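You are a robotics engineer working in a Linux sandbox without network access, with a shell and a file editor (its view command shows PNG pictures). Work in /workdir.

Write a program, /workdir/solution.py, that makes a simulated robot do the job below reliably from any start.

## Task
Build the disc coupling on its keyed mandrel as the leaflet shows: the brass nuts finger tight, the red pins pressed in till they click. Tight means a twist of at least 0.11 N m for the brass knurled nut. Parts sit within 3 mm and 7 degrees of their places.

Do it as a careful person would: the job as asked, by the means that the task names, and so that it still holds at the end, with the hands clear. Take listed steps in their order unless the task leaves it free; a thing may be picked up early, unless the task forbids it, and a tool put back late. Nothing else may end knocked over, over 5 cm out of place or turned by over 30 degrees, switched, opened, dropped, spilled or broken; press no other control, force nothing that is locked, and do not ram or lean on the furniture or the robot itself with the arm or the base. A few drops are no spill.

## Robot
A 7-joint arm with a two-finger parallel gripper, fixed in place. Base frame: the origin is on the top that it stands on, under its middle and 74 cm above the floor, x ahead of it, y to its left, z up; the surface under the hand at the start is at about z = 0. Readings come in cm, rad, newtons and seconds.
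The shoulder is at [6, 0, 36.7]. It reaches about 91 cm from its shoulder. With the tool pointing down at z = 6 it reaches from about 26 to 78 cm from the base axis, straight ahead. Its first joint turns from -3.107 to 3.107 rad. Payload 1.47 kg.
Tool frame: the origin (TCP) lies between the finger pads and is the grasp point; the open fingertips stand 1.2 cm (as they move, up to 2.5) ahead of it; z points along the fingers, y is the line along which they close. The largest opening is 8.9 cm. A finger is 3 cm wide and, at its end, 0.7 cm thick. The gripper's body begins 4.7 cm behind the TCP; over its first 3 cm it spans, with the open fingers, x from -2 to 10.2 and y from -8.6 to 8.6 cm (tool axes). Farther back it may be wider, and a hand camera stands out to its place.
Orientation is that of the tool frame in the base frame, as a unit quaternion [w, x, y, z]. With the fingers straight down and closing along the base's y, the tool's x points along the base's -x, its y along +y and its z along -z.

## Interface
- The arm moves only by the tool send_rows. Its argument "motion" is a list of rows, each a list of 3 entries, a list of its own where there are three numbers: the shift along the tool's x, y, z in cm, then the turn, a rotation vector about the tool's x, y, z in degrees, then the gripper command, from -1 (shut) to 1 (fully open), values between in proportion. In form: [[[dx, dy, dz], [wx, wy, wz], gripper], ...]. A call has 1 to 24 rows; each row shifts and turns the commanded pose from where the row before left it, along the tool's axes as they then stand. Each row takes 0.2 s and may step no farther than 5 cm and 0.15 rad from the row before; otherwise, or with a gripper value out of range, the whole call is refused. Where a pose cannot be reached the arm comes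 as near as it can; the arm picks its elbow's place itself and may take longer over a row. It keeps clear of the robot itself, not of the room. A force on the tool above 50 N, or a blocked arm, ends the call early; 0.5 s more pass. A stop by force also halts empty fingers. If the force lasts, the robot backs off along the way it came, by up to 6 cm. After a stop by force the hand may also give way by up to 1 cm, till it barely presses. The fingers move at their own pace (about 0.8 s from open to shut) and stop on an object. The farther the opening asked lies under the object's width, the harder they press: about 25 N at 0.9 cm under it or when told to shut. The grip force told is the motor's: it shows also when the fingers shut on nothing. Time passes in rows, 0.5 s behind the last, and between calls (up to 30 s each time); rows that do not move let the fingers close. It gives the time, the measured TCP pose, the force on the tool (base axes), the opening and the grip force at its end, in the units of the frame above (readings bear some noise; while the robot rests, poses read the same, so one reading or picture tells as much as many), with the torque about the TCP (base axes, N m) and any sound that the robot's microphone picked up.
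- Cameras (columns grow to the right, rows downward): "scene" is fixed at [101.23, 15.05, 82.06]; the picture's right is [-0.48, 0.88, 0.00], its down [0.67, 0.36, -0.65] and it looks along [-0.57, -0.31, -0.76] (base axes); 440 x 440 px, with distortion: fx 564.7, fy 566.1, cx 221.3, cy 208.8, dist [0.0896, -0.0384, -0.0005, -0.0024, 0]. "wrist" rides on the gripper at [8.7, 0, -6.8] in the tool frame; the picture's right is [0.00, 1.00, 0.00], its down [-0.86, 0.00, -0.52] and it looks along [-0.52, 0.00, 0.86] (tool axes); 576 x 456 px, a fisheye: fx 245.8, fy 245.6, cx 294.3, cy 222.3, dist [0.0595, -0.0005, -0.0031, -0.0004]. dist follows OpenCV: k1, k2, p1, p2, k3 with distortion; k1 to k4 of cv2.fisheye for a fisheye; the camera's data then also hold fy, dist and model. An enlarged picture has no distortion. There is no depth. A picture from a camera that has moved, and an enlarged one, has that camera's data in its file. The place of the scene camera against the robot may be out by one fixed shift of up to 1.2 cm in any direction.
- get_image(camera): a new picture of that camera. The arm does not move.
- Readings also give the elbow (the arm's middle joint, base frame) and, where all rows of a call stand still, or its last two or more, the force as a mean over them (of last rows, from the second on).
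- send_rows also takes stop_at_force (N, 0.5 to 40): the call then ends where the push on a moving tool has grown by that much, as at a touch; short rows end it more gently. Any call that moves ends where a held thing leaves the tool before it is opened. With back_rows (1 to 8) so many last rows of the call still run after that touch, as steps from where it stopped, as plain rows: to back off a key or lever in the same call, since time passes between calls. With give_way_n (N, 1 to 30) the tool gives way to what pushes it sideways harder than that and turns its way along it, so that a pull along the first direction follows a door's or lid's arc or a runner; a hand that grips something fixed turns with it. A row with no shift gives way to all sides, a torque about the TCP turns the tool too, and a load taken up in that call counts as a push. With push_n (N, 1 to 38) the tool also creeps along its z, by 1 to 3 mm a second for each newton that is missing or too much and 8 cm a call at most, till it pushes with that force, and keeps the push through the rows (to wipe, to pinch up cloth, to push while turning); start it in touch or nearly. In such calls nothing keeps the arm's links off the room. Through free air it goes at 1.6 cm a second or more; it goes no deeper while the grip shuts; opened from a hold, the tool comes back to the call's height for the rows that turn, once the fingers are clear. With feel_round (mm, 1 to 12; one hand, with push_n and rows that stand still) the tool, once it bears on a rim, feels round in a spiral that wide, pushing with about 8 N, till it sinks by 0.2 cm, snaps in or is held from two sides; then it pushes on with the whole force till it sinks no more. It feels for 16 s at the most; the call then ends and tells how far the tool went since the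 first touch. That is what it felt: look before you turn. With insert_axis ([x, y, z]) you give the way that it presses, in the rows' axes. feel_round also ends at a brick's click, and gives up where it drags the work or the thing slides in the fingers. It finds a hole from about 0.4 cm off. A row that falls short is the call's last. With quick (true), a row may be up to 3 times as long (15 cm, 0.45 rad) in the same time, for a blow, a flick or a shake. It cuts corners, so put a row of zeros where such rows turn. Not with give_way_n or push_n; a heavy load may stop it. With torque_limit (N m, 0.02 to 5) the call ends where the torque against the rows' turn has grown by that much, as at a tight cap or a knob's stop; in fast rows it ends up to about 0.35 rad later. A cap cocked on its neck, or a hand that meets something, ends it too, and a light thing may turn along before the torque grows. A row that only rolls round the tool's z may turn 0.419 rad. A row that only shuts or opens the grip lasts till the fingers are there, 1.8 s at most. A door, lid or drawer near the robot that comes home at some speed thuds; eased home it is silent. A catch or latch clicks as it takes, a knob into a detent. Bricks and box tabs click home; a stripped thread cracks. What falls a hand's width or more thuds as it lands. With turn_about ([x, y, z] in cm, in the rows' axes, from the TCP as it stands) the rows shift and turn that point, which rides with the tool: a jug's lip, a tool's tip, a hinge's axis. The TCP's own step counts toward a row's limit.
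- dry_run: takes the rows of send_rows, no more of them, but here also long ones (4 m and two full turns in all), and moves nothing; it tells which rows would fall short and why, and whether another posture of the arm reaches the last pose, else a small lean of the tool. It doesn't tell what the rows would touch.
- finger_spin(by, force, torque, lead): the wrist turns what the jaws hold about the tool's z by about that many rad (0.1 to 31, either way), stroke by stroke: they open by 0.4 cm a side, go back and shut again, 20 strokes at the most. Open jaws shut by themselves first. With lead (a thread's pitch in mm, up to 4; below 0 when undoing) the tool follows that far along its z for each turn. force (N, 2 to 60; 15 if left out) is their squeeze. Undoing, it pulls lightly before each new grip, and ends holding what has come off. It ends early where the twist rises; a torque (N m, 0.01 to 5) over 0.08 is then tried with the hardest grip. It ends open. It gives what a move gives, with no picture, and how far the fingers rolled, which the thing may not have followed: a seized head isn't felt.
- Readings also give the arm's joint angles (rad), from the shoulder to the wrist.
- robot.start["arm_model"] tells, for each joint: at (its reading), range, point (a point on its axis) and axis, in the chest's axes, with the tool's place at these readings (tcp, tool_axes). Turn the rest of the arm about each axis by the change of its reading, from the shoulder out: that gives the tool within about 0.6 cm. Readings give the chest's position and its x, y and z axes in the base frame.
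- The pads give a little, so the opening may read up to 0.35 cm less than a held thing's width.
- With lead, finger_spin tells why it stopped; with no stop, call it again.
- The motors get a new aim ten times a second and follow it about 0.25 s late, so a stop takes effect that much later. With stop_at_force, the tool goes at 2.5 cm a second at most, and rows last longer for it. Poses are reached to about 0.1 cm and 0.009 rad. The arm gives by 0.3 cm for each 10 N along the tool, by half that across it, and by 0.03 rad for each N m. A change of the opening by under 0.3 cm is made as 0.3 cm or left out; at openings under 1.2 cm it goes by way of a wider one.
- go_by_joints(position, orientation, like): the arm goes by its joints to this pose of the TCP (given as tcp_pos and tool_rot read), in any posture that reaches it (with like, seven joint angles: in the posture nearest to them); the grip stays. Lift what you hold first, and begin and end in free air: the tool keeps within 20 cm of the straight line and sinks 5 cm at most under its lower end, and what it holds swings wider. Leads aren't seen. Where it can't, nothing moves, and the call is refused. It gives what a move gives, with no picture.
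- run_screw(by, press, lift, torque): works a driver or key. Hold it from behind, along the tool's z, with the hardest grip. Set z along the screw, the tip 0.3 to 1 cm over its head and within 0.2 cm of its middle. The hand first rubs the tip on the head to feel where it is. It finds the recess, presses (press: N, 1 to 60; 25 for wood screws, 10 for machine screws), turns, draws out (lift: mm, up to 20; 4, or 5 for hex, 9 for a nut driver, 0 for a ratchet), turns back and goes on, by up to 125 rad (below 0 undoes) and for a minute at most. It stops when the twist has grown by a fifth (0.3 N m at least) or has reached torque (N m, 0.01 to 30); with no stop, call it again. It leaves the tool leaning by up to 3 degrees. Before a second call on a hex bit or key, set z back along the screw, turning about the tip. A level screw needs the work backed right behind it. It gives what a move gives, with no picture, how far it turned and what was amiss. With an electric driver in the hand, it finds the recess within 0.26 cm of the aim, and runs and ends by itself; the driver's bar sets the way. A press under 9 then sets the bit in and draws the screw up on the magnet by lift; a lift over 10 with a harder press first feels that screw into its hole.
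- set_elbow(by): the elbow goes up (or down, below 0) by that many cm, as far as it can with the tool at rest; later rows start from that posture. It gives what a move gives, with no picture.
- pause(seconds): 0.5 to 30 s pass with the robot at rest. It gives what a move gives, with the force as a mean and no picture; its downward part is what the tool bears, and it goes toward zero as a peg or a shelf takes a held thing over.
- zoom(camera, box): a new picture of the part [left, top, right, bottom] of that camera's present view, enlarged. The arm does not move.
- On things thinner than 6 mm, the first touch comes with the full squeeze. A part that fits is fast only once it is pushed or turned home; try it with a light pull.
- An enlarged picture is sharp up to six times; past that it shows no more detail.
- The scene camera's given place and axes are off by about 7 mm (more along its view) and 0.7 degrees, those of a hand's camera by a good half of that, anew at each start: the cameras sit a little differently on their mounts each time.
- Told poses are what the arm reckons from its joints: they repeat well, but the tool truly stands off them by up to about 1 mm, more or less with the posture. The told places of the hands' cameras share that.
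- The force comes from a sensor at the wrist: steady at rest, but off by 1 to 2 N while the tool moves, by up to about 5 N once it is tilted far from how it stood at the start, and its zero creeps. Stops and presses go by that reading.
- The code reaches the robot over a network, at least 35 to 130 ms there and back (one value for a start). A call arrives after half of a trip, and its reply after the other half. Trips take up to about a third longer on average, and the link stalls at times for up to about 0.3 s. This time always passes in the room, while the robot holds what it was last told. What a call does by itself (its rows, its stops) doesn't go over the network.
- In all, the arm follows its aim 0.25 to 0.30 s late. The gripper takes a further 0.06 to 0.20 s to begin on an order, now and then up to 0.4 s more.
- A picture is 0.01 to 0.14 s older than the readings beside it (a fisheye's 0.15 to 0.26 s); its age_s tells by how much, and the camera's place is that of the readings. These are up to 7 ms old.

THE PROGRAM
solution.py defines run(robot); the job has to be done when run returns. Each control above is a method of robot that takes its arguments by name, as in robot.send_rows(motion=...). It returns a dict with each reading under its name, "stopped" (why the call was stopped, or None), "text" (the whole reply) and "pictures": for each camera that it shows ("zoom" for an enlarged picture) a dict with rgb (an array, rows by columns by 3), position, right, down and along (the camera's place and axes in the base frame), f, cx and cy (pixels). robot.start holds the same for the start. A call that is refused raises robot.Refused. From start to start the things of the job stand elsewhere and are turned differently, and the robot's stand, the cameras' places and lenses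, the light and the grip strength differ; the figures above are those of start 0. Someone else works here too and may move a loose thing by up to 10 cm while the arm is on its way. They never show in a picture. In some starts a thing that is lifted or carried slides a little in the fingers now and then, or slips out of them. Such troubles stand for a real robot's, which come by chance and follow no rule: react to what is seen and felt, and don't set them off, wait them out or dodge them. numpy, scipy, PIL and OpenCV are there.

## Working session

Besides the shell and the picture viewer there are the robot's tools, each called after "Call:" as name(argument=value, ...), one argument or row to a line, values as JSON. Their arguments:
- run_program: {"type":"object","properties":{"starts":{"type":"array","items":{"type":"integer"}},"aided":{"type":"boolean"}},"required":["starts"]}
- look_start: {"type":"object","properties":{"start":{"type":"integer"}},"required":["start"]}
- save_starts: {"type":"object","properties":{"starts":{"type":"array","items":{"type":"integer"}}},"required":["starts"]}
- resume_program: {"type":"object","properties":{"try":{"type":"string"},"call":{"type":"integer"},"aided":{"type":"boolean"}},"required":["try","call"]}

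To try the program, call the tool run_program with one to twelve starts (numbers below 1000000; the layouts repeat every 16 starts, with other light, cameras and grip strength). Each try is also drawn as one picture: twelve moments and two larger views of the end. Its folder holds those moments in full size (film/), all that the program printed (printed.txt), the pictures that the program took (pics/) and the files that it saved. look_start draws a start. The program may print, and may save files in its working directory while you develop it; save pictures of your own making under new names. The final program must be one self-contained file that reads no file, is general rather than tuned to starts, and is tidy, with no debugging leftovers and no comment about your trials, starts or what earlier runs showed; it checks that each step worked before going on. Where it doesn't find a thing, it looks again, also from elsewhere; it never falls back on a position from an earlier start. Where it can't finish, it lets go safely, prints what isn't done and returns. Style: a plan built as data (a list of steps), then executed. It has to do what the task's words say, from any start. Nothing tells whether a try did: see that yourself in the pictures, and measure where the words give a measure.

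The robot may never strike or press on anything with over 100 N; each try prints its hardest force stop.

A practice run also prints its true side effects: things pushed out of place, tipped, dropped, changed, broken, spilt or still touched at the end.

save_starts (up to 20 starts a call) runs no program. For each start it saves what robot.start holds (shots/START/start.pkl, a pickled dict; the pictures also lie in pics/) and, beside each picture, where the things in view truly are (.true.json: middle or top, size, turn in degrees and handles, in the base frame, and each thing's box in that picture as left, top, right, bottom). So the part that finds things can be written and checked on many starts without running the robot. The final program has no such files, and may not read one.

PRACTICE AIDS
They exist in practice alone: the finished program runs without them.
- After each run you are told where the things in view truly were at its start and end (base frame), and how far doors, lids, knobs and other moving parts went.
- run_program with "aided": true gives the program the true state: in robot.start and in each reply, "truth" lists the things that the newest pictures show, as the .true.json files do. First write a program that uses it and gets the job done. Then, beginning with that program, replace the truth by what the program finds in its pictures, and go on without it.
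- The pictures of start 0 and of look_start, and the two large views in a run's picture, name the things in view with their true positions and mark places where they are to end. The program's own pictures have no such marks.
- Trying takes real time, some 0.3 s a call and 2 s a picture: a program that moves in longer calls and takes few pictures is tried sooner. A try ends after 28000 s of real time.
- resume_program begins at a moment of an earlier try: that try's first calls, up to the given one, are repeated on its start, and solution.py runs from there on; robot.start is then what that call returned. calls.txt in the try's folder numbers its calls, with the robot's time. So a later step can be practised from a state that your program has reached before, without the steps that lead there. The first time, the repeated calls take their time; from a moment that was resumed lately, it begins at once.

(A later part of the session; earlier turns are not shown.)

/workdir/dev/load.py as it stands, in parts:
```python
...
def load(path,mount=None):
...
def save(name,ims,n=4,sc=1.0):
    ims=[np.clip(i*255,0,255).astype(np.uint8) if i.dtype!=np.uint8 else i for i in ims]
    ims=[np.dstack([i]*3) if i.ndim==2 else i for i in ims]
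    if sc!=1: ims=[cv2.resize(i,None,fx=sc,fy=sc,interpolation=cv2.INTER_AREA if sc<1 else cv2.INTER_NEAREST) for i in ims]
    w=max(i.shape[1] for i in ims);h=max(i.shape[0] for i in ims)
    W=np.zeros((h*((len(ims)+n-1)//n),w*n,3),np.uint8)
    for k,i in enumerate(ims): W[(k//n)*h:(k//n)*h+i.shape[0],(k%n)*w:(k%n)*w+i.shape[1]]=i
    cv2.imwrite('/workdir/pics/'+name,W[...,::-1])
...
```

```bash
cd /workdir; cat src/h_builder.py
```

```text
# ---------------------------------------------------------------- handling parts

class Unreachable(Setback):
    """A grasp is beyond the arm; another may do."""


class Handler(Scout):
    """Picks parts up and sets them down."""

    def __init__(self, robot):
        super().__init__(robot)
        self.failed = []

    def distrust(self, hold):
        """A cost for the likeness of a grasp to those that have failed."""
        return sum(1.5 + 2.5 * (hold.pose[:3, 0] @ pose[:3, 0] > 0.85) for pose in self.failed
                   if gap(hold.pose, pose) < 1.5 and lean_between(hold.pose, pose) < 5 * DEG)

    def options(self, part, planner, to_place=False, ways=grasps):
        """Yields (cost, index, grasp, joints) for the usable grasps of a part, the best first."""
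        holds = ways(part, yaw_of(self.bench.mandrel.pose))
        costs = [np.inf if to_place and not hold.fit_to_place else hold.cost + self.distrust(hold)
                 for hold in holds]
        openings = [(hold.width, hold.opening) for hold in holds]
        for index, cost, joints in planner.rank([hold.pose for hold in holds], openings, costs):
            yield cost, index, holds[index], joints

    def descend(self, target, force=4):
        """Goes down to the pose, pausing short of it; tells whether nothing stopped the hand."""
        return all(self.arm.glide(raised(target, height), step=0.5, stop_at_force=force)
                   for height in (0.5, 0) if self.arm.pose[2, 3] > target[2, 3] + height + 0.1)

    def reach_for(self, part, ways, index, joints):
        """Takes the hand down to one of the grasps that `ways` gives, as the part truly lies."""
        arm, north, tilt = self.arm, yaw_of(self.bench.mandrel.pose), part.tilt
        planned = ways(part, north)[index]
        self.failed.append(planned.pose)
        self.rise()
        arm.jaws(planned.opening)
        try:
            self.go_to_any([(planned.pose, joints)])
        except Refusal:
            raise Unreachable(f"the hand cannot get over the {part.kind} that way") from None
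        self.pinpoint(part)
        hold = ways(part, north)[index] if part.tilt == tilt else None
        if not hold or hold.pose[:3, 1] @ planned.pose[:3, 1] < np.cos(15 * DEG):
            raise Unreachable(f"the {part.kind} rests otherwise than it seemed")
        if not arm.can_glide(hold.pose):
            trace("unreachable", hold.pose[:3, 3], arm.joints)
            raise Unreachable(f"the hand cannot get down to the {part.kind} that way")
        if not self.descend(hold.pose) and arm.pose[2, 3] > hold.pose[2, 3] + 0.2:
            raise Missing(f"the hand met something over the {part.kind}")
        trace("at grasp", untwist(inverse(hold.pose) @ arm.pose), arm.force)
        return hold

    def pick(self, part, index, joints, ways=grasps):
        arm, hold = self.arm, self.reach_for(part, ways, index, joints)
        arm.jaws(0)
        trace("shut", arm.opening, hold.width, arm.force)
        self.bench.loose.remove(part)
        if not -0.4 - hold.play < arm.opening - hold.width < 0.2:
            arm.jaws(hold.opening)
            raise Missing(f"the fingers did not close on the {part.kind}")
        self.failed.pop()
        self.load, self.hold, self.held = part, hold, inverse(arm.pose) @ part.pose
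        self.held[1, 3], part.slot = (inverse(hold.pose) @ part.pose)[1, 3], None
        arm.glide(raised(arm.pose, 1.2), step=0.3)
        trace("lifted", arm.force, arm.opening)
        self.rise()
        self.check_grip()

    def let_go(self):
        self.load = None
        self.arm.jaws(self.hold.width + 0.6)

    def parking(self, planner):
        """Yields (pose, joints) to set the held part down at, such that it is easy to take."""
        part, width = self.load, self.hold.width
        tool = frame(rotation=self.hold.pose[:3, :3]) @ turn(y=self.hold.tip)
        middle = apply(tool @ self.held, (0, 0, WAIST.get(part.kind, 0)))
        fingers = [hand_points(round(opening, 1))[0] for opening in (width, width + 0.6)]
        lowest = apply(tool, np.vstack([self.riders(), *fingers]))[:, 2].min()
        tool = shift(*-middle[:2], 0.1 - lowest) @ tool
        moves = planner.free_places(self.arm.pose[:3, 3])
        costs = np.arange(len(moves)) / 60
        if part.tilt in (LYING, PROPPED):
            again = pinch((0, 0, 0.7), 0.15, 1.4, part.heading, 55 * DEG, -1.1).pose
            usable = planner.rank(moves @ again, [(1.4, 2.3)] * len(moves), costs)
            costs = np.full(len(moves), np.inf)
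            for index, cost, _ in islice(usable, 30):
                costs[index] = cost
        openings = [(width, width + 0.6)] * len(moves)
        for index, _, joints in planner.rank(moves @ tool, openings, costs):
            yield moves[index] @ tool, joints

    def set_down(self):
        """Stands or lays the held part on a free spot of the bench, or else where it was."""
        if self.load.overturned:
            return self.stand_up()
        part, back = self.load, (self.hold.pose, self.arm.model.solve([self.hold.pose])[0][0])
        pose = self.go_to_any([*islice(self.parking(self.planner()), 4), back])
        self.descend(raised(pose, -0.15), force=3)
        trace("set down", part.kind, (self.arm.pose - pose)[:3, 3], self.arm.force, self.arm.reply["stopped"], self.arm.pose[:3, 3])
        self.check_grip()
        tilt, part.pose = LYING if part.tilt == PROPPED else part.tilt, self.arm.pose @ self.held
        if tilt and not self.hold.tip:
            part.pose = resting(part.kind, self.bench.ground(part.middle), part.heading, tilt).pose
        elif not tilt:
            part.pose = raised(levelled(part.pose), self.bench.ground(part.middle)[2])
        self.let_go()
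        self.bench.loose.append(part)
        self.rise()
        if self.hold.tip:
            raise Missing(f"the {part.kind} has been turned over and has to be found anew")

    def dangle(self):
        """Points the fingers down; the hub swivels between their tips and hangs straight."""
        arm, tips = self.arm, shift(z=tip_depth(self.hold.width))
        x, _, z = apply(inverse(tips) @ self.held, (0, 0, FLANGES[self.load.kind][1]))
        self.held = tips @ turn(y=-np.arctan2(x, z)) @ inverse(tips) @ self.held
        self.rise(extra=2)
        arm.glide(frame(arm.pose[:3, 3]) @ hand_down(yaw_of(arm.pose)), step=1.0)
        return apply(inverse(tips) @ self.held, self.load.shape.skin[::5])

    def stand_up(self):
        """Lets a hanging hub touch the bench, then draws it along and down onto its foot."""
        arm, width, points = self.arm, self.hold.width, self.dangle()
        forward, angles = -np.sign(self.held[0, 2]), np.linspace(0, np.pi / 2, 10)
        heights = np.array([apply(turn(y=-forward * a), points)[:, 2].max() for a in angles])
        ahead = 1.3 * angles[1] * (np.cumsum(heights) - heights[0]) - 5
        path = [shift(forward * x, 0, z + tip_depth(width)) @ hand_down(0)
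                for x, z in zip(ahead, heights)]
        lane = np.array([(forward * x, y, 0.2) for x in range(-7, 8) for y in range(-4, 5)])
        planner = self.planner()
        moves = planner.free_places(arm.pose[:3, 3])
        costs = [k / 60 + 5 * (planner.wide.headroom(apply(move, lane), 0.8) < 0)
                 for k, move in enumerate(moves)]
        ways = planner.rank(moves @ path[-1], [(width, width + 0.6)] * len(moves), costs)
        start = self.go_to_any((moves[k] @ path[0], joints) for k, _, joints in ways)
        self.check_grip()
        self.descend(raised(start, -1), force=3)
        excess, unloaded = np.clip((arm.pose - start)[2, 3], -1, 1), arm.force
        arm.jaws(arm.opening - 0.2)
        trace("dangling", excess, arm.force, arm.opening, arm.reply["grasp_force"])
        for pose, angle in zip(path[1:], angles[1:]):
            arm.glide(raised(start @ inverse(path[0]) @ pose, excess * np.cos(angle)), 0.4,
                      stop_at_force=10)
            trace("drawn", angle, arm.force, arm.opening, bool(arm.reply["stopped"]))
            if np.linalg.norm(arm.force - unloaded) > 20:
                break
        self.let_go()
        self.rise()
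        raise Missing("the hub has been stood up and has to be found anew")

    def relocate(self, part):
        """Moves a part to where it is easier to take; tells whether it has any grasp."""
        planner, found = self.planner([part]), []
        for ways in (grasps, skew_grasps) if part.kind in WAIST else (grasps,):
            found += [(cost, index, joints, ways) for cost, index, _, joints
                      in islice(self.options(part, planner, ways=ways), 1)]
            if found and found[0][0] < 8:
                break
        if found:
            trace("relocate", part.kind, part.middle, [(round(f[0], 1), f[3].__name__) for f in found])
            self.pick(part, *min(found, key=lambda way: way[0])[1:])
            self.set_down()
        return bool(found)

    def sweep(self, part):
        """Pushes a part that has no grasp into the open, if there is a way to."""
        planner, ways = self.planner([part]), pushes(part, yaw_of(self.bench.mandrel.pose))
        costs = [way.cost + self.distrust(way) + planner.crowding(part, way.pose) for way in ways]
        for index, _, joints in planner.rank([way.pose for way in ways], [(0,)] * len(ways), costs):
            start = self.reach_for(part, pushes, index, joints).pose
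            self.arm.glide(frame(push_stroke(part, start)) @ start, 0.3, stop_at_force=5)
            trace("swept", part.kind, part.middle, push_stroke(part, start), self.arm.force, self.arm.reply["stopped"])
            self.rise()
            raise Missing(f"the {part.kind} has been pushed aside and has to be found anew")

    def free_up(self, part):
        """Makes room round a part that has no grasp; tells whether anything could be moved."""
        near = [other for other in self.bench.loose
                if other.kind in JOINTS and 0 < gap(other.pose, part.pose) < 9]
        if any(self.options(part, self.planner([part, *near]))) and any(map(self.relocate, near)):
            return True
        self.sweep(part)
        return False

    def make_room(self):
        """Moves away the small parts that could hardly be reached once the stack stands."""
        if self.bench.lacking():
            self.look_again()
        plate = self.bench.mandrel.pose
        stack = [Part(kind, nominal_seat(kind, slot, plate))
                 for kind, joint in JOINTS.items() for slot in range(len(joint.angles))]
        for part in sorted(self.bench.loose, key=lambda part: -gap(part.pose, plate)):
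            if part.kind in WAIST and gap(part.pose, plate) < 13:
                movable = [other for other in self.bench.loose if other.kind in JOINTS]
                if next(self.options(part, self.planner(movable, stack)), [np.inf])[0] > 4:
                    self.relocate(part)

    def deliveries(self, part, slot, held, width, planner):
        """Yields (cost, turn, joints) for the ways to bring a held part to its seat."""
        place = raised(self.bench.seat(part.kind, slot), release_height(part))
        turns = like_turns(part.kind)
        for index, cost, joints in planner.rank(
                [place @ like @ inverse(held) for like in turns],
                [(width, width + 0.6)] * len(turns), [0] * len(turns)):
            yield cost, turns[index], joints

    def holds_to_fit(self, part, slot):
        """Yields (cost, part, index, joints) for good grasps that also serve to fit the part."""
        planner, best = self.planner([part]), 6.0
        for cost, index, hold, joints in islice(self.options(part, planner, True), 12):
            if cost > best - 0.3:
                return
            held = inverse(hold.pose) @ part.pose
            cost += next(self.deliveries(part, slot, held, hold.width, planner), [np.inf])[0]
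            if cost < best:
                best = cost
                yield cost, part, index, joints

    def fetch(self, kind):
        """Picks up a part, moving things first if need be; returns the slot that it can go to."""
        for _ in range(8):
            parts = [part for part in self.bench.loose if part.kind == kind]
            parts = [part for part in parts if part.slot is not None] or parts
            if not parts:
                raise Missing(f"no {kind} is to be seen")
            with suppress(Unreachable):
                for slot in self.bench.free_slots(kind, self.arm.model.shoulder):
                    holds = [hold for part in parts for hold in self.holds_to_fit(part, slot)]
                    if holds:
                        trace("fetch", kind, slot, min(hold[0] for hold in holds))
                        self.pick(*min(holds, key=lambda hold: hold[0])[1:])
                        return slot
                if not any(map(self.relocate, parts)) and not any(map(self.free_up, parts)):
                    break
        self.bench.mirages += [part.pose for part in parts]
        raise Missing(f"no {kind} can be taken hold of")


# ---------------------------------------------------------------- building

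TWIST_AIMED_AT, LEAST_TWIST, THREAD_PITCH_MM = 0.16, 0.125, 1.0
LAST_TURN, LONGEST_SPIN = 8, 14
PRESS_FORCES = (24, 32, 40)
# How high a pin that has wedged in its hole may stand, and how far lean, to be pressed in.
PIN_WEDGED = (1.9, 8 * DEG)
FEELERS = [(0, 0), (0, 0), *(polar(radius, k * np.pi / 3 + radius * 5)
                            for radius in (0.15, 0.3) for k in range(6))]


class Builder(Handler):
    """Fits and fastens the parts."""

    def aim(self, kind, slot):
        """Brings the held part over its seat; returns the pose that it is to take there."""
        guides, entry = self.bench.guides(kind), JOINTS[kind].entry
        place = self.bench.seat(kind, slot)
        ways = self.deliveries(self.load, slot, self.held, self.hold.width, self.planner())
        tool = inverse(self.held)
        pose = self.go_to_any((place @ like @ tool, joints) for _, like, joints in ways)
        like = inverse(place) @ pose @ self.held
        self.check_load()
        shots = [self.sight(guides)]
        goal = self.bench.seat(kind, slot, self.fit_stack(guides, shots)) @ like
        if not self.arm.glide(raised(goal, entry + 1) @ inverse(self.held), 0.5, stop_at_force=4):
            self.check_grip()
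            raise Setback(f"the {kind} met something on its way down")
        self.check_load()
        shots.append(self.sight(guides))
        return self.bench.seat(kind, slot, self.fit_stack(guides, shots)) @ like

    def insert(self, kind, slot):
        """Lowers the held part along its guide, feeling round if it catches on the top."""
        arm, entry, release = self.arm, JOINTS[kind].entry, release_height(self.load)
        goal, bottom = self.aim(kind, slot), release - 0.15
        for offset in FEELERS:
            seated = shift(*offset) @ goal @ inverse(self.held)
            for height in (0.6, 0.25):
                arm.glide(raised(seated, entry + height), step=0.3)
            trace("poised", (arm.pose - seated)[:3, 3], arm.force)
            arm.glide(raised(seated, max(entry - 1.3, bottom)), 0.12, stop_at_force=9)
            trace("entered", (arm.pose - seated)[:3, 3], arm.force, arm.reply["stopped"])
            if not arm.reply["stopped"] and entry - 1.3 > bottom:
                arm.glide(raised(seated, bottom), 0.25, stop_at_force=9)
                trace("lowered", (arm.pose - seated)[:3, 3], arm.force, arm.reply["stopped"])
            if kind not in WAIST:
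                self.check_load()
            height = (arm.pose @ self.held - goal)[2, 3]
            if height < release + 0.25:
                return
            arm.glide(raised(arm.pose, entry + 1 - height), step=0.4)
            self.check_load()
        raise Setback(f"the {kind} does not go on")

    def spin(self, angle):
        """Turns the nut between the fingers; returns the twist at which it stopped, or zero."""
        text = self.arm.command("finger_spin", by=angle, force=15, torque=TWIST_AIMED_AT,
                                lead=THREAD_PITCH_MM)["text"]
        self.arm.aimed, self.arm.grip = self.arm.pose, 2 * self.arm.opening / MAX_OPENING - 1
        trace("spin", self.arm.pose[:3, 3], self.arm.force, self.arm.reply["time_s"], text[text.find("fingers rolled"):][:300])
        slipped = re.search(r"strokes slip, at about (\d+\.\d+)", text)
        return float(slipped[1]) if slipped else TWIST_AIMED_AT * ("rose to the torque" in text)

    def put_on(self, kind):
        """Takes a part to a slot and leaves it there; a nut is started on its thread."""
        slot = self.fetch(kind)
        part = self.load
        with suppress(Missing):
            self.insert(kind, slot)
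            if kind == "brass nut" and self.arm.pose[2, 2] < -0.998:
                self.spin(2 * np.pi)
        self.let_go()
        part.slot, part.pose = slot, raised(self.bench.seat(kind, slot), JOINTS[kind].release)
        self.bench.built.append(part)
        allowed = PIN_WEDGED if kind == "red pin" else (JOINTS[kind].release + 0.35,)
        if not self.is_seated(part, *allowed):
            self.bench.loose.append(self.bench.built.pop())
            raise Setback(f"the {kind} has not gone all the way on")
        if kind not in ("brass nut", "red pin"):
            part.pose = self.bench.seat(kind, slot)
        return part

    def place(self, kind, number):
        """Sees to it that so many parts of a kind are on the stack; returns the last one.

        A part that can only get to another slot than the one that is due is stood there and
        taken anew.
        """
        if sum(part.kind == kind for part in self.bench.built) < number:
            due = self.bench.free_slots(kind, self.arm.model.shoulder)[0]
            if self.put_on(kind).slot != due:
                self.bench.loose.append(self.bench.built.pop())
                self.put_on(kind)
        return self.bench.built[-1]

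    def hover(self, part, height, openings):
        """Brings the upright hand over a built part.

        Returns the tool pose that has the fingertips `height` above the part's seat.
        """
        self.rise()
        self.arm.jaws(openings[0])
        place = self.bench.seat(part.kind, part.slot)
        holds = [shift(z=height + tip_depth(openings[-1])) @ hand_down(heading)
                 for heading in np.arange(0, 360, 30) * DEG]
        ways = self.planner([part]).rank([place @ hold for hold in holds], [openings] * len(holds),
                                         [0] * len(holds))
        hold = inverse(place) @ self.go_to_any((place @ holds[k], joints) for k, _, joints in ways)
        guides = self.bench.guides(part.kind)
        base = self.fit_stack(guides, [self.sight(guides)])
        return self.bench.seat(part.kind, part.slot, base) @ hold

    def tighten(self, number):
        """Runs a nut down its stud till the twist shows that it is tight.

        The last turn gets a spin of its own, as a spin only feels a twist that rises within it.
        """
        arm, nut = self.arm, self.place("brass nut", number)
        home, height = self.hover(nut, 0.55, (2.6, 2 * RADIUS[nut.kind])), self.bench.height_of(nut)
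        if not self.descend(raised(home, height)):
            raise Setback("the fingers met something over the nut")
        free_run = 2 * np.pi * 10 * height / THREAD_PITCH_MM - LAST_TURN
        count = int(np.ceil((free_run - 1) / LONGEST_SPIN))
        for angle in [*(free_run / count for _ in range(count)), LONGEST_SPIN]:
            twist_reached = self.spin(angle)
            if twist_reached or arm.reply["stopped"]:
                break
            follow = max((home - arm.pose)[2, 3] + 0.05, -0.4)
            arm.glide(raised(arm.pose, follow), 0.2, stop_at_force=5)
        arm.jaws(2.6)
        tight = (twist_reached >= LEAST_TWIST
                 or any(map(arm.meets_twist, (TWIST_AIMED_AT, LEAST_TWIST))))
        if not (self.is_seated(nut, 0.3) and tight):
            raise Setback("the nut is not tight")
        nut.pose = self.bench.seat(nut.kind, nut.slot)

    def press(self, number):
        """Presses a pin in with the shut fingers, harder each time, till it clicks."""
        arm, pin = self.arm, self.place("red pin", number)
        home = self.hover(pin, PIN_LENGTH, (0,))
        if not self.descend(raised(home, 2.1)):
            raise Setback("the fingers met something over the pin")
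        for force in PRESS_FORCES:
            arm.glide(raised(home, 0.3), 0.15, stop_at_force=6)
            trace("touch", (arm.pose - home)[:3, 3], arm.force, arm.reply.get("heard"), bool(arm.reply["stopped"]))
            arm.glide(raised(arm.aimed, -2.5), 0.11, stop_at_force=force)
            clicked = bool(arm.reply.get("heard"))
            trace("press", force, (arm.pose - home)[:3, 3], arm.force, arm.reply.get("heard"), bool(arm.reply["stopped"]))
            arm.glide(raised(home, 2.1), 0.4)
            if clicked:
                break
        if not self.is_seated(pin, 0.35 if clicked else 0.2):
            raise Setback("the pin has not clicked home")
        pin.pose = self.bench.seat(pin.kind, pin.slot)

    def centre(self):
        """Turns the coupling by its boss to the middle of the key's play."""
        arm, hub = self.arm, self.bench.guides("red pin")[0]
        for _ in range(3):
            home = self.hover(hub, 2.3, (4.8, 3.8))
            play = self.bench.play(hub.pose)
            trace("play", play / DEG)
            if abs(play) < 1.5 * DEG:
                return
            if not self.descend(home):
                raise Setback("the fingers met something over the hub")
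            arm.jaws(0)
            arm.glide(arm.aimed @ turn(z=play))
            trace("turned", arm.opening, arm.force, arm.reply["wrist_torque"])
            arm.jaws(4.8)
        raise Setback("the coupling stays turned against the key")

    def recover(self, setback):
        """Frees the hand and, if a part has gone astray, finds out anew what lies where."""
        try:
            if self.load:
                self.check_grip()
                self.set_down()
        except Missing as loss:
            setback = loss
        if isinstance(setback, Missing):
            self.look_again()

    def withdraw(self):
        """Puts down whatever the hand still holds, right below it if need be, and clears off."""
        with suppress(Setback):
            if self.load:
                self.set_down()
        with suppress(Setback):
            if self.load:
                lowest = apply(self.arm.pose, self.riders())[:, 2].min()
                self.descend(raised(self.arm.pose, -lowest), force=3)
                self.let_go()
            self.rise(extra=6)
```

```bash
cd /workdir; cat dev/mk.sh; sed -n 1,200p dev/harness.py; cat dev/t14.py | head -60; cat dev/lg.py | head -40; cat dev/fm.py | head -40; cat mont.py | head -30
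```

```text
#!/bin/sh
cd /workdir && cat src/[a-z]_*.py dev/harness.py $1 > solution.py && python -c "import solution" && rm -rf __pycache__


# ---- development harness (not part of the final program)
import pickle as _pickle, time as _time, traceback as _traceback, os as _os
_STATE = {"robot": None, "n": 0}


def trace(*items, shot=None, body=None, builder=None):
    calls = len(_STATE["robot"].log) - 1
    def show(v):
        if isinstance(v, np.ndarray):
            return "[" + " ".join(f"{x:.3f}" if len(v) == 6 and k > 2 else f"{x:.2f}" for k, x in enumerate(v)) + "]"
        return f"{v:.2f}" if isinstance(v, float) else str(v).replace("\n", " | ")
    _STATE["lines"].append(f"{calls} " + " ".join(map(show, items)))
    open("trace.txt", "a").write(_STATE["lines"][-1] + "\n")
    if shot is not None:
        im = shot.rgb.astype(np.uint8).copy()
        for p in shot.project(apply(body.pose, shot.visible_edges(body)[:, :3])):
            cv2.circle(im, (int(p[0] * 16), int(p[1] * 16)), 16, (255, 0, 255), -1, cv2.LINE_AA, 4)
        cv2.imwrite(f"fit_{calls:04d}_{items[0]}.jpg", im[..., ::-1])
    if builder is not None:
        b = builder.bench
        _pickle.dump(dict(mount=builder.arm.mount.error, plate=b.mandrel.pose, corner=b.grid.corner, tint=b.tint, relief=b.relief.astype(np.float16), open=b.open,
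                          built=[(p.kind, p.pose, p.slot) for p in b.built], loose=[(p.kind, p.pose, p.slot) for p in b.loose], grip=builder.arm.grip, step=items[1]),
                     open(f"state_{calls:04d}.pkl", "wb"))


class _Logged:
    def __init__(self, robot):
        self._robot, self.start, self.Refused, self.log = robot, robot.start, robot.Refused, []
        self.log.append(("start", {}, robot.start))

    def __getattr__(self, name):
        def call(**arguments):
            try:
                reply = getattr(self._robot, name)(**arguments)
            except self._robot.Refused as refusal:
                self.log.append((name, arguments, {"refused": str(refusal)}))
                trace("REFUSED", name, refusal)
                raise
            self.log.append((name, arguments, reply))
            if reply.get("heard"):
                trace("HEARD", reply["heard"])
            if reply.get("stopped") and "as much as was asked" not in reply["stopped"]:
                trace("STOPPED", name, reply["stopped"], reply["tcp_pos"], reply["opening"])
            return reply
        return call


def _harness(main):
    def run(robot):
        logged = _Logged(robot)
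        _STATE.update(robot=logged, lines=[])
        began = _time.process_time()
        try:
            main(logged)
        except Exception:
            print(_traceback.format_exc()[-1500:])
        print("cpu", round(_time.process_time() - began, 1), "calls", len(logged.log), "MB", __import__("resource").getrusage(0).ru_maxrss // 1000)
        _pickle.dump(logged.log, open("log.pkl", "wb"))
    return run


def _resumed(robot, folder, call):
    """A builder in the state saved at `call` of an earlier try, with the arm where it is now."""
    now = robot.start
    robot.start = _pickle.load(open(f"/workdir/runs/{folder}/log.pkl", "rb"))[0][2]
    state = _pickle.load(open(f"/workdir/runs/{folder}/state_{call:04d}.pkl", "rb"))
    builder = Builder(robot)
    builder.arm.note(robot.pause(seconds=0.5))
    builder.arm.aimed, builder.arm.grip, builder.arm.mount.error = builder.arm.pose, state["grip"], state["mount"]
    b = builder.bench = Bench(state["plate"])
    b.grid.corner, b.tint, b.relief, b.open = state["corner"], state["tint"], state["relief"].astype(np.float32), state["open"]
    b.built, b.loose = [Part(*p) for p in state["built"]], [Part(*p) for p in state["loose"]]
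    return builder, [s.name for s in PLAN].index(state["step"])


_run, run = run, _harness(run)


_make_room = Builder.make_room
_SWEPT = []


def _with_sweep(self):
    while len(_SWEPT) < 2:
        kind = ("spacer bush", "red pin")[len(_SWEPT)]
        _SWEPT.append(kind)
        parts = sorted((p for p in self.bench.loose if p.kind == kind), key=lambda p: gap(p.pose, self.bench.mandrel.pose))
        self.sweep(parts[0])
    _make_room(self)


PLAN[1] = Step(PLAN[1].name, _with_sweep, ())
import pickle,sys,re,glob
d=glob.glob(f'/workdir/runs/{sys.argv[1]}*')[0]
log=pickle.load(open(d+'/log.pkl','rb'))
SKIP=('tool_rot','joint angles','elbow','chest','joints allow','wrist_force','time_s','tcp_pos','wrist_torque','opening','grasp_force','mean force')
def idx(a):
    if '-' in a: x,y=map(int,a.split('-')); return range(x,y+1)
    if a.isdigit(): return [int(a)]
    return [i for i,l in enumerate(log) if l[0]==a]
for a in sys.argv[2:]:
  for i in idx(a):
    n,args,r=log[i]
    ar={k:(len(v) if k=='motion' else v) for k,v in args.items() if k not in('position','orientation','like','camera','box')}
    extra=[l for l in r.get('text','').split('\n') if not l.startswith(SKIP) and n not in('zoom','get_image')]
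    print(i,n,ar,r.get('time_s'),r.get('tcp_pos'),r.get('mean force',r.get('wrist_force')),r.get('wrist_torque'),r.get('opening'),' | '.join(extra)[:330],r.get('refused',''))
import sys,glob,cv2,numpy as np
ims=[]
for a in sys.argv[2:]:
    if a[0]=='r': d=glob.glob(f'/workdir/runs/{a[1:]}')[0]; continue
    for f in sorted(glob.glob(f'{d}/fit_{int(a.split(":")[0]):04d}_{(a.split(":")+[""])[1]}*.jpg')):
        im=cv2.resize(cv2.imread(f),(400,400),interpolation=cv2.INTER_AREA); cv2.putText(im,f.split('/')[-1][4:-4],(4,16),0,.55,(0,255,255),1); ims.append(im)
n=4
while len(ims)%n: ims.append(np.zeros_like(ims[0]))
cv2.imwrite('/workdir/pics/'+sys.argv[1],np.vstack([np.hstack(ims[k:k+n]) for k in range(0,len(ims),n)]))
import sys
from PIL import Image
out=sys.argv[1]; n=int(sys.argv[2]); sc=float(sys.argv[3]); fs=sys.argv[4:]
ims=[Image.open(f).convert('RGB') for f in fs]
ims=[i.resize((int(i.width*sc),int(i.height*sc)),Image.LANCZOS) for i in ims]
w=max(i.width for i in ims);h=max(i.height for i in ims)
W=Image.new('RGB',(w*n,h*((len(ims)+n-1)//n)))
for k,i in enumerate(ims): W.paste(i,((k%n)*w,(k//n)*h))
W.save(out)
```

```bash
cd /workdir; head -5 runs/032_start2013/calls.txt | cut -c1-300; grep -n "left the tool" runs/032_start2013/calls.txt | cut -c1-300; sed -n 1,400p runs/032_start2013/calls.txt | awk 'NR>=185 && NR<=235' | cut -c1-200
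```

```text
1 2.4 s go_by_joints
2 3.5 s pause
3 3.5 s zoom
4 7.5 s go_by_joints
5 8.6 s pause
185 297.3 s zoom
186 297.6 s dry_run
187 300.6 s send_rows
188 301.6 s send_rows
189 302.6 s send_rows
190 304.2 s send_rows
191 306.0 s send_rows
192 307.1 s pause
193 308.4 s go_by_joints
194 309.7 s go_by_joints
195 310.7 s pause
196 313.1 s go_by_joints
197 315.2 s go_by_joints
198 316.3 s pause
199 318.1 s send_rows
200 318.1 s get_image
201 318.2 s zoom
202 320.2 s go_by_joints
203 321.3 s pause
204 321.3 s get_image
205 321.4 s zoom
206 323.4 s go_by_joints
207 325.1 s go_by_joints
208 326.2 s pause
209 326.3 s get_image
210 326.4 s zoom
211 328.4 s go_by_joints
212 329.4 s pause
213 329.5 s get_image
214 329.6 s zoom
215 332.6 s go_by_joints
216 333.6 s pause
217 333.7 s get_image
218 333.8 s zoom
219 335.2 s go_by_joints
220 336.2 s pause
221 336.3 s get_image
222 336.4 s zoom
223 363.6 s send_rows
224 365.6 s go_by_joints
225 366.7 s pause
226 366.8 s zoom
227 367.2 s dry_run
228 370.2 s send_rows
229 371.2 s send_rows
230 372.4 s send_rows
231 374.0 s send_rows
232 375.8 s send_rows
233 376.8 s pause
234 378.2 s go_by_joints
235 378.8 s go_by_joints
```

```bash
cd /workdir; ls runs/032_start2013/pics | sed -n 80,140p | grep png | tr '\n' ' '; awk 'NR>=233 && NR<=290' runs/032_start2013/calls.txt | tr '\n' ';'; ls runs/032_start2013/film
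```

```text
194_zoom.png 195_zoom.png 198_zoom.png 199_zoom.png 208_zoom.png 213_zoom.png 229_wrist.png 230_zoom.png 233_wrist.png 234_zoom.png 238_wrist.png 239_zoom.png 242_wrist.png 243_zoom.png 247_wrist.png 248_zoom.png 251_wrist.png 252_zoom.png 257_zoom.png 273_wrist.png 274_zoom.png 277_wrist.png 278_zoom.png 282_wrist.png 283_zoom.png 286_wrist.png 287_zoom.png 290_wrist.png 291_zoom.png 295_wrist.png 296_zoom.png 233 376.8 s pause;234 378.2 s go_by_joints;235 378.8 s go_by_joints;236 379.9 s pause;237 382.4 s go_by_joints;238 384.7 s go_by_joints;239 385.8 s pause;240 387.5 s send_rows;241 387.6 s get_image;242 387.7 s zoom;243 389.7 s go_by_joints;244 390.7 s pause;245 390.8 s get_image;246 390.9 s zoom;247 392.6 s go_by_joints;248 394.3 s go_by_joints;249 395.4 s pause;250 395.5 s get_image;251 395.6 s zoom;252 397.5 s go_by_joints;253 398.6 s pause;254 398.7 s get_image;255 398.7 s zoom;256 401.5 s go_by_joints;257 402.6 s pause;258 402.7 s get_image;259 402.7 s zoom;260 404.3 s go_by_joints;261 405.4 s pause;262 405.4 s get_image;263 405.5 s zoom;264 437.8 s go_by_joints;265 440.0 s go_by_joints;266 441.1 s pause;267 441.1 s zoom;268 446.4 s go_by_joints;269 448.7 s go_by_joints;270 451.1 s go_by_joints;271 452.1 s pause;272 452.2 s get_image;273 452.3 s zoom;274 455.1 s go_by_joints;275 456.2 s pause;276 456.2 s get_image;277 456.3 s zoom;278 458.8 s go_by_joints;279 459.8 s pause;280 459.9 s get_image;281 460.0 s zoom;282 461.5 s go_by_joints;283 462.5 s pause;284 462.6 s get_image;285 462.7 s zoom;286 464.0 s go_by_joints;287 465.1 s pause;288 465.2 s get_image;289 465.2 s zoom;290 498.2 s go_by_joints;00_0s.png
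01_25s.png
02_101s.png
03_129s.png
04_187s.png
05_237s.png
06_333s.png
07_438s.png
08_629s.png
09_811s.png
10_1126s.png
11_1190s.png
```

```bash
cd /workdir; P=runs/032_start2013/pics; ls $P | grep png | sed -n 66,90p | tr '\n' ' '; python mont.py pics/a1.png 3 0.7 $P/213_zoom.png $P/257_zoom.png $P/$(ls $P | grep 'zoom.png' | awk -F_ '$1>296' | head -1) $P/296_zoom.png $P/291_zoom.png $P/252_zoom.png; python -c "
from PIL import Image; print(Image.open('/workdir/pics/a1.png').size)"
```

```text
287_zoom.png 290_wrist.png 291_zoom.png 295_wrist.png 296_zoom.png 301_zoom.png 306_wrist.png 307_zoom.png 310_wrist.png 311_zoom.png 314_wrist.png 315_zoom.png 319_wrist.png 320_zoom.png 323_wrist.png 324_zoom.png 329_zoom.png 334_wrist.png 335_zoom.png 338_wrist.png 339_zoom.png 343_wrist.png 344_zoom.png 348_wrist.png 349_zoom.png (1209, 806)
```

View /workdir/pics/a1.png

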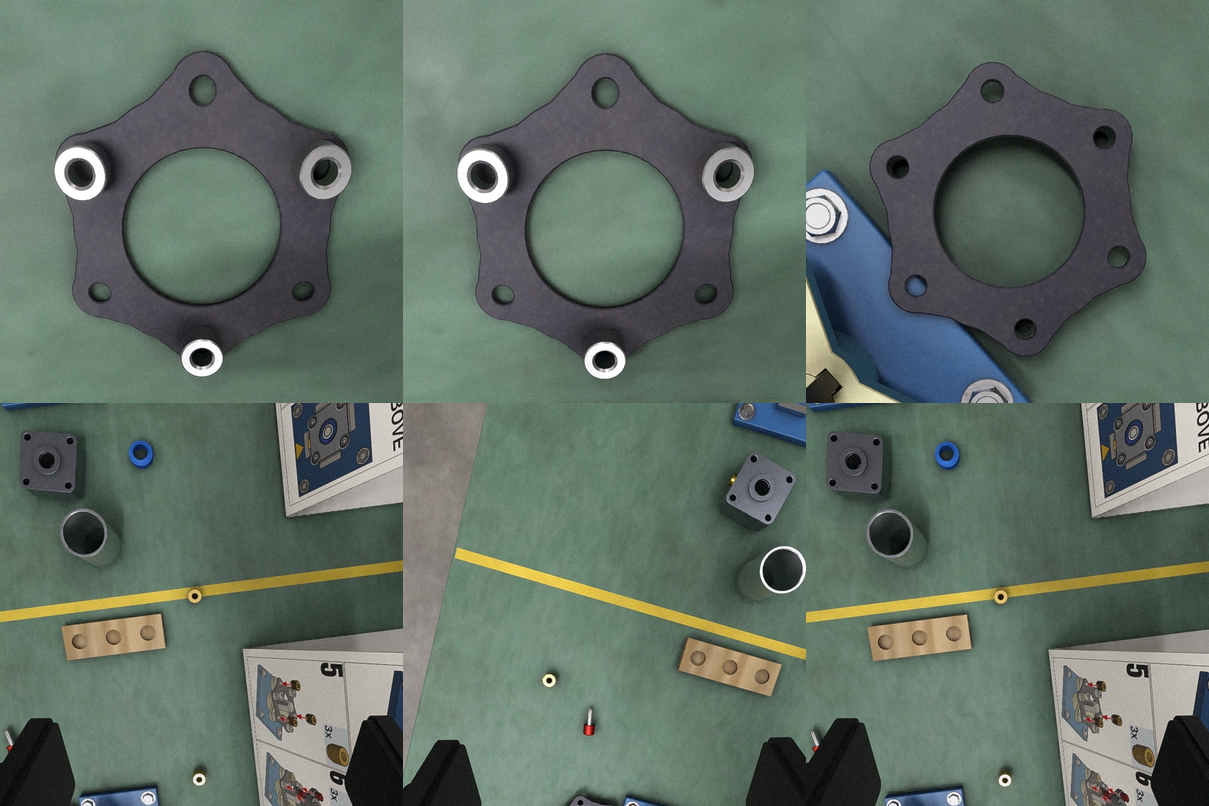

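```bash
cd /workdir; for n in 213 257 301; do python -c "
import json;d=json.load(open('runs/032_start2013/pics/${n}_zoom.json'));print({k:(v if not isinstance(v,list) else [round(x,2) for x in v]) for k,v in d.items()})"; done; P=runs/032_start2008/pics; ls $P | grep png | wc -l; cat runs/032_start2008/printed.txt | head -3; python - <<'E'
import json,glob,numpy as np
P='/workdir/runs/032_start2008/pics/'
pt=np.array([10.6,-7.3,0.7])
for f in sorted(glob.glob(P+'*_wrist.json'),key=lambda f:int(f.split('/')[-1].split('_')[0])):
    d=json.load(open(f)); v=pt-np.array(d['position'])
    n=int(f.split('/')[-1].split('_')[0])
    if n<40 or 500<n<800: print(n,np.round(d['position'],0),round(np.degrees(np.arccos(v@d['along']/np.linalg.norm(v)))))
E
```

```text
{'position': [52.78, -9.71, 15.74], 'right': [0.59, -0.8, 0.0], 'down': [-0.69, -0.51, 0.52], 'along': [-0.41, -0.31, -0.86], 'f': 722.5, 'cx': 277.8, 'cy': 532.4, 'age_s': 0.213}
{'position': [50.54, -12.91, 15.74], 'right': [0.56, -0.83, -0.0], 'down': [-0.7, -0.48, 0.52], 'along': [-0.43, -0.29, -0.85], 'f': 719.8, 'cx': 277.8, 'cy': 539.0, 'age_s': 0.234}
{'position': [42.23, -16.98, 23.79], 'right': [1.0, 0.08, 0.0], 'down': [0.08, -0.99, 0.1], 'along': [0.01, -0.1, -0.99], 'f': 988.3, 'cx': 266.8, 'cy': 421.5, 'age_s': 0.213}
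317
insert red pin 2: the fingers did not close on the red pin
insert red pin 3: no red pin is to be seen
insert red pin 3: no red pin is to be seen
0 [ 12. -41.  36.] 53
10 [54. -0. 42.] 45
15 [ 72. -18.  42.] 50
19 [ 54. -37.  42.] 46
27 [ 37. -19.  42.] 39
31 [34. -1. 42.] 35
36 [37. 18. 42.] 46
501 [ 36. -19.  42.] 39
505 [34. -2. 42.] 35
509 [37. 19. 42.] 46
513 [54.  0. 42.] 45
517 [ 72. -18.  42.] 50
521 [ 54. -37.  42.] 46
528 [24. 31. 42.] 49
533 [53. 31. 42.] 48
537 [68. 15. 42.] 50
541 [82. -0. 42.] 54
545 [ 81. -29.  42.] 55
549 [ 65. -48.  42.] 53
619 [ 36. -19.  42.] 39
623 [34. -2. 42.] 35
627 [37. 18. 42.] 46
631 [54.  0. 42.] 45
635 [ 72. -18.  42.] 50
639 [ 54. -37.  42.] 46
646 [24. 31. 42.] 49
651 [53. 31. 42.] 48
655 [68. 15. 42.] 50
659 [82. -0. 42.] 54
663 [ 81. -29.  42.] 55
667 [ 65. -48.  42.] 53
672 [ 36. -19.  42.] 39
676 [34. -1. 42.] 35
680 [37. 19. 42.] 46
684 [54.  0. 42.] 45
689 [ 72. -18.  42.] 50
693 [ 54. -37.  42.] 46
699 [24. 31. 42.] 49
704 [53. 31. 42.] 48
708 [68. 15. 42.] 50
712 [82. -1. 42.] 54
716 [ 81. -29.  42.] 55
720 [ 65. -48.  42.] 53
726 [ 36. -19.  42.] 39
730 [34. -2. 42.] 35
734 [37. 18. 42.] 46
738 [54.  0. 42.] 45
742 [ 72. -18.  42.] 50
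746 [ 54. -37.  42.] 46
752 [24. 31. 42.] 49
757 [53. 31. 42.] 48
761 [68. 15. 42.] 50
765 [82. -0. 42.] 54
769 [ 81. -29.  42.] 54
773 [ 65. -48.  42.] 53
779 [ 36. -19.  42.] 39
783 [34. -1. 42.] 35
787 [37. 19. 42.] 46
791 [54.  0. 42.] 45
795 [ 72. -18.  42.] 50
799 [ 54. -37.  42.] 46
```

```bash
cd /workdir; P=runs/032_start2008/pics; python - <<'E'
import json,glob,numpy as np
P='/workdir/runs/032_start2008/pics/'
for f in sorted(glob.glob(P+'*.json'),key=lambda f:int(f.split('/')[-1].split('_')[0])):
    d=json.load(open(f))
    n=int(f.split('/')[-1].split('_')[0])
    if 470<n<503: print(f.split('/')[-1],np.round(d['position'],1),np.round(d['along'],2))
E
python mont.py pics/a1.png 3 0.75 $P/027_wrist.png $P/031_wrist.png $P/028_zoom.png $P/501_wrist.png $P/505_wrist.png $P/502_zoom.png
```

```text
476_zoom.json [ 53.4 -10.8  20.4] [-0.51 -0.12 -0.85]
484_zoom.json [ 53.2 -10.8  20.4] [-0.51 -0.11 -0.85]
490_zoom.json [ 23.7 -18.9  11.7] [-0.22  0.85 -0.48]
501_wrist.json [ 36.4 -19.3  41.8] [ 0.09  0.05 -0.99]
502_zoom.json [ 36.4 -19.3  41.8] [ 0.09  0.05 -0.99]
```

View /workdir/pics/a1.png

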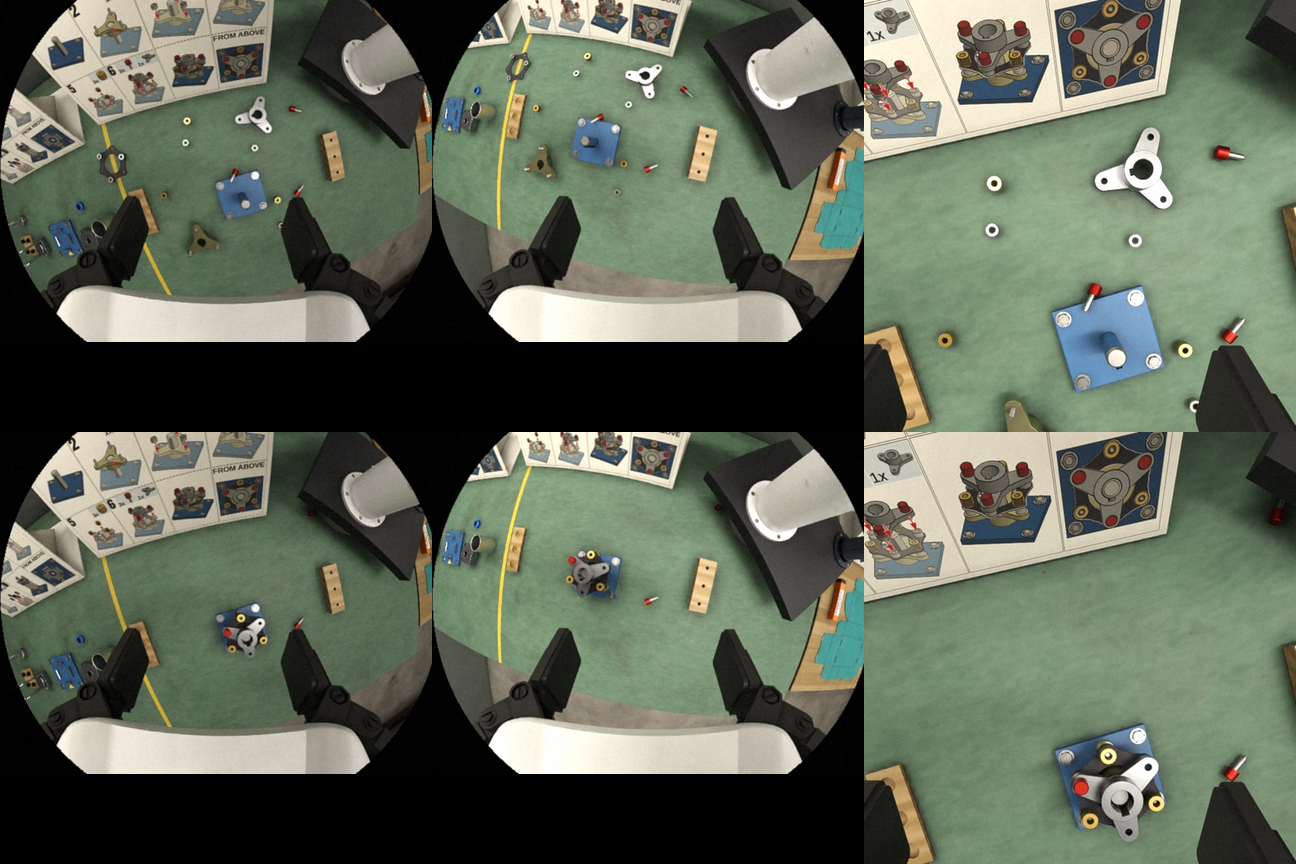

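```bash
cd /workdir; P=runs/032_start2008/pics; python - <<'E'
from PIL import Image
import numpy as np
P='/workdir/runs/032_start2008/pics/'
a=Image.open(P+'490_zoom.png').convert('RGB')
b=Image.open(P+'502_zoom.png').convert('RGB').crop((432,0,576,144)).resize((576,576),Image.LANCZOS)
b=Image.fromarray((255*(np.array(b)/255.)**0.55).astype(np.uint8))
c=Image.open('/workdir/runs/032_start2013/film/00_0s.png').convert('RGB'); print(c.size)
w=c.size[0]/440
c=c.crop((int(170*w),int(60*w),int(390*w),int(280*w))).resize((576,576),Image.LANCZOS)
W=Image.new('RGB',(1728,576)); W.paste(a,(0,0)); W.paste(b,(576,0)); W.paste(c,(1152,0)); W.save('/workdir/pics/a1.png')
E
grep -n "" runs/032_start2008/calls.txt | awk -F: '$1>425 && $1<450' | cut -d: -f2 | tr '\n' ';'; cat dev/replay.py | head -50; cat dev/mock.py | head -120
```

```text
(640, 400)
426 1074.9 s go_by_joints;427 1076.0 s pause;428 1076.1 s zoom;429 1077.4 s send_rows;430 1078.4 s send_rows;431 1081.5 s send_rows;432 1085.7 s send_rows;433 1087.5 s send_rows;434 1088.4 s send_rows;435 1089.5 s pause;436 1089.6 s zoom;437 1096.2 s send_rows;438 1097.3 s go_by_joints;439 1099.0 s go_by_joints;440 1100.1 s pause;441 1100.2 s zoom;442 1100.7 s dry_run;443 1104.2 s send_rows;444 1105.0 s send_rows;445 1106.2 s send_rows;446 1107.5 s send_rows;447 1109.8 s send_rows;448 1112.0 s go_by_joints;449 1114.3 s go_by_joints;"""Replays a logged try offline (replies are streamed from disk) and reports memory."""
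import pickle,sys,os,resource,time,subprocess
folder=f'/workdir/runs/{sys.argv[1]}'
tmp=f'/tmp/replay_{sys.argv[1]}.pkl'
if not os.path.exists(tmp):
    subprocess.run([sys.executable,'-c',f"import pickle\nf=open('{tmp}','wb')\nfor x in pickle.load(open('{folder}/log.pkl','rb')): pickle.dump(x,f)"])
from load import *
f=open(tmp,'rb')
class Refused(Exception): pass
class R:
    Refused=Refused
    start=pickle.load(f)[2]; n=0; peak=0
    def __getattr__(s,name):
        def call(**a):
            nm,args,r=pickle.load(f); R.n+=1
            if nm!=name: print('diverged',R.n,nm,name); sys.exit()
            p=resource.getrusage(0).ru_maxrss//1000
            if p>R.peak+8: print(R.n,name,'now',rss(),'peak',p,flush=True); R.peak=p
            if 'refused' in r: raise Refused(r['refused'])
            return r
        return call
core.trace=lambda *a,**k:None
print('base',rss())
core.run(R())
from load import *
import time,sys,types,traceback
from k8 import bench_of
class Refused(Exception): pass
class Fake:
    Refused=Refused
    def __init__(s,start):
        s.start=start; s.K=Kinematics(start); s.j=np.array(start['joint angles']); s.pose=pose_of(start); s.op=8.87; s.n=0; s.spun=0; s.b=None
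    def reply(s,**k):
        x,y,z,w=Rotation.from_matrix(s.pose[:3,:3]).as_quat(); s.n+=1
        return {'tool_rot':[w,x,y,z],'tcp_pos':s.pose[:3,3].copy(),'joint angles':s.j,'opening':s.op,'wrist_force':[0,0,0],'stopped':None,'text':'','time_s':0,**k}
    def send_rows(s,motion,stop_at_force=None,torque_limit=None):
        assert 1<=len(motion)<=24
        for d,w,g in motion:
            assert np.linalg.norm(d)<=5 and np.linalg.norm(w)*DEG<=.15 and -1<=g<=1
            p=s.pose@twist(np.array([*d,*(np.array(w)*DEG)]))
            if stop_at_force and stop_at_force>=20: return s.reply(heard='snap',stopped='force')
            j=s.K.follow(p,s.j)
            if j is None:
                s.K.high+=.06; j=s.K.follow(p,s.j); s.K.high-=.06
            if j is None: s.notes.append(f'SHORT {p[:3,3].round(1)} {p[:3,2].round(2)} {s.j.round(2)} {s.K.descend(p[None],s.j[None])[0].round(2)}'); return s.reply(stopped='fell short')
            s.pose,s.j=p,j
            want=(g+1)/2*8.9
            if want<s.op and not s.b.load:
                f=sys._getframe(); w=0
                while f:
                    if f.f_code.co_name=='pick' and want==0: w=f.f_locals['hold'].width
                    f=f.f_back
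                s.op=max(want,w)
            elif want>s.op or not s.b.load: s.op=want
        return s.reply()
    def dry_run(s,motion):
        p,j=s.pose,s.j
        for d,w,g in motion:
            for k in range(5):
                p=p@twist(np.array([*d,*(np.array(w)*DEG)])/5); j=s.K.follow(p,j)
                if j is None: s.notes.append('DRY'); return {'would fall short':[1]}
        return {}
    def pause(s,seconds): return s.reply()
    def go_by_joints(s,position,orientation,like):
        s.j=np.array(like); s.pose=s.K.forward(s.j[None])[0][0]; return s.reply()
    def finger_spin(s,by,**k):
        s.op=2.45
        return s.reply(text='rose to the torque' if by==14 else '')
def one(seed):
    bench,K=bench_of(seed); log=pickle.load(open(survey_dir(seed)+'/log.pkl','rb'))
    r=Fake(log[0][2]); r.notes=notes=[]
    def trace(*a,**k):
        if a[0] in('relocate','SETBACK'): notes.append(f'{a[0]} {a[1]}')
        if a[0]=='fetch': notes.append(f'{a[1][:3]}{a[2]}:{a[3]:.1f}')
    core.trace=trace
    core.Arm.close_up=lambda *a,**k: types.SimpleNamespace(blockers=[])
    core.locate=core.refine=lambda body,*a,**k: Fit(body.pose,.9)
    core.identify=lambda *a,**k: Fit(None,0)
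    import os
    mode=os.environ.get('FALL')
    if mode:
        rs=np.random.RandomState(seed)
        for p in bench.loose:
            if p.kind in STANCES and (p.kind in WAIST or p.kind=='studded hub') and p.tilt!=PROPPED and gap(p.pose,bench.mandrel.pose)>9:
                t=rs.choice([t for t in STANCES[p.kind] if t and t!=PROPPED]); p.pose=resting(p.kind,p.middle*[1,1,0],rs.rand()*6.28,float(t)).pose
    def look(b):
        notes.append('LOOK')
        p=b.bench.loose[-1]; p.pose=levelled(p.pose) if p.kind=='studded hub' else resting(p.kind,p.middle*[1,1,0],p.heading,90).pose
    def survey(b): b.bench=bench; r.b=b
    core.PLAN[0]=Step('s',survey,())
    core.Scout.look_again=look
    old=core.Scout.__dict__.get('_is',core.Scout.is_seated); core.Scout._is=old
    def is_seated(b,part,allow,lean=0):
        if allow<.36 and JOINTS[part.kind].release: part.pose=b.bench.seat(part.kind,part.slot)
        return old(b,part,allow,lean)
    core.Scout.is_seated=is_seated
    t=time.time()
    try: core.run(r)
    except Exception: notes.append(traceback.format_exc())
    return f'{seed} {time.time()-t:.0f}s calls {r.n} '+' '.join(notes)
if __name__=='__main__':
  from multiprocessing import Pool
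  cv2.setNumThreads(1)
  for l in Pool(2,maxtasksperchild=1).imap(one,list(map(int,sys.argv[1:])) or range(16)): print(l,flush=True)
```

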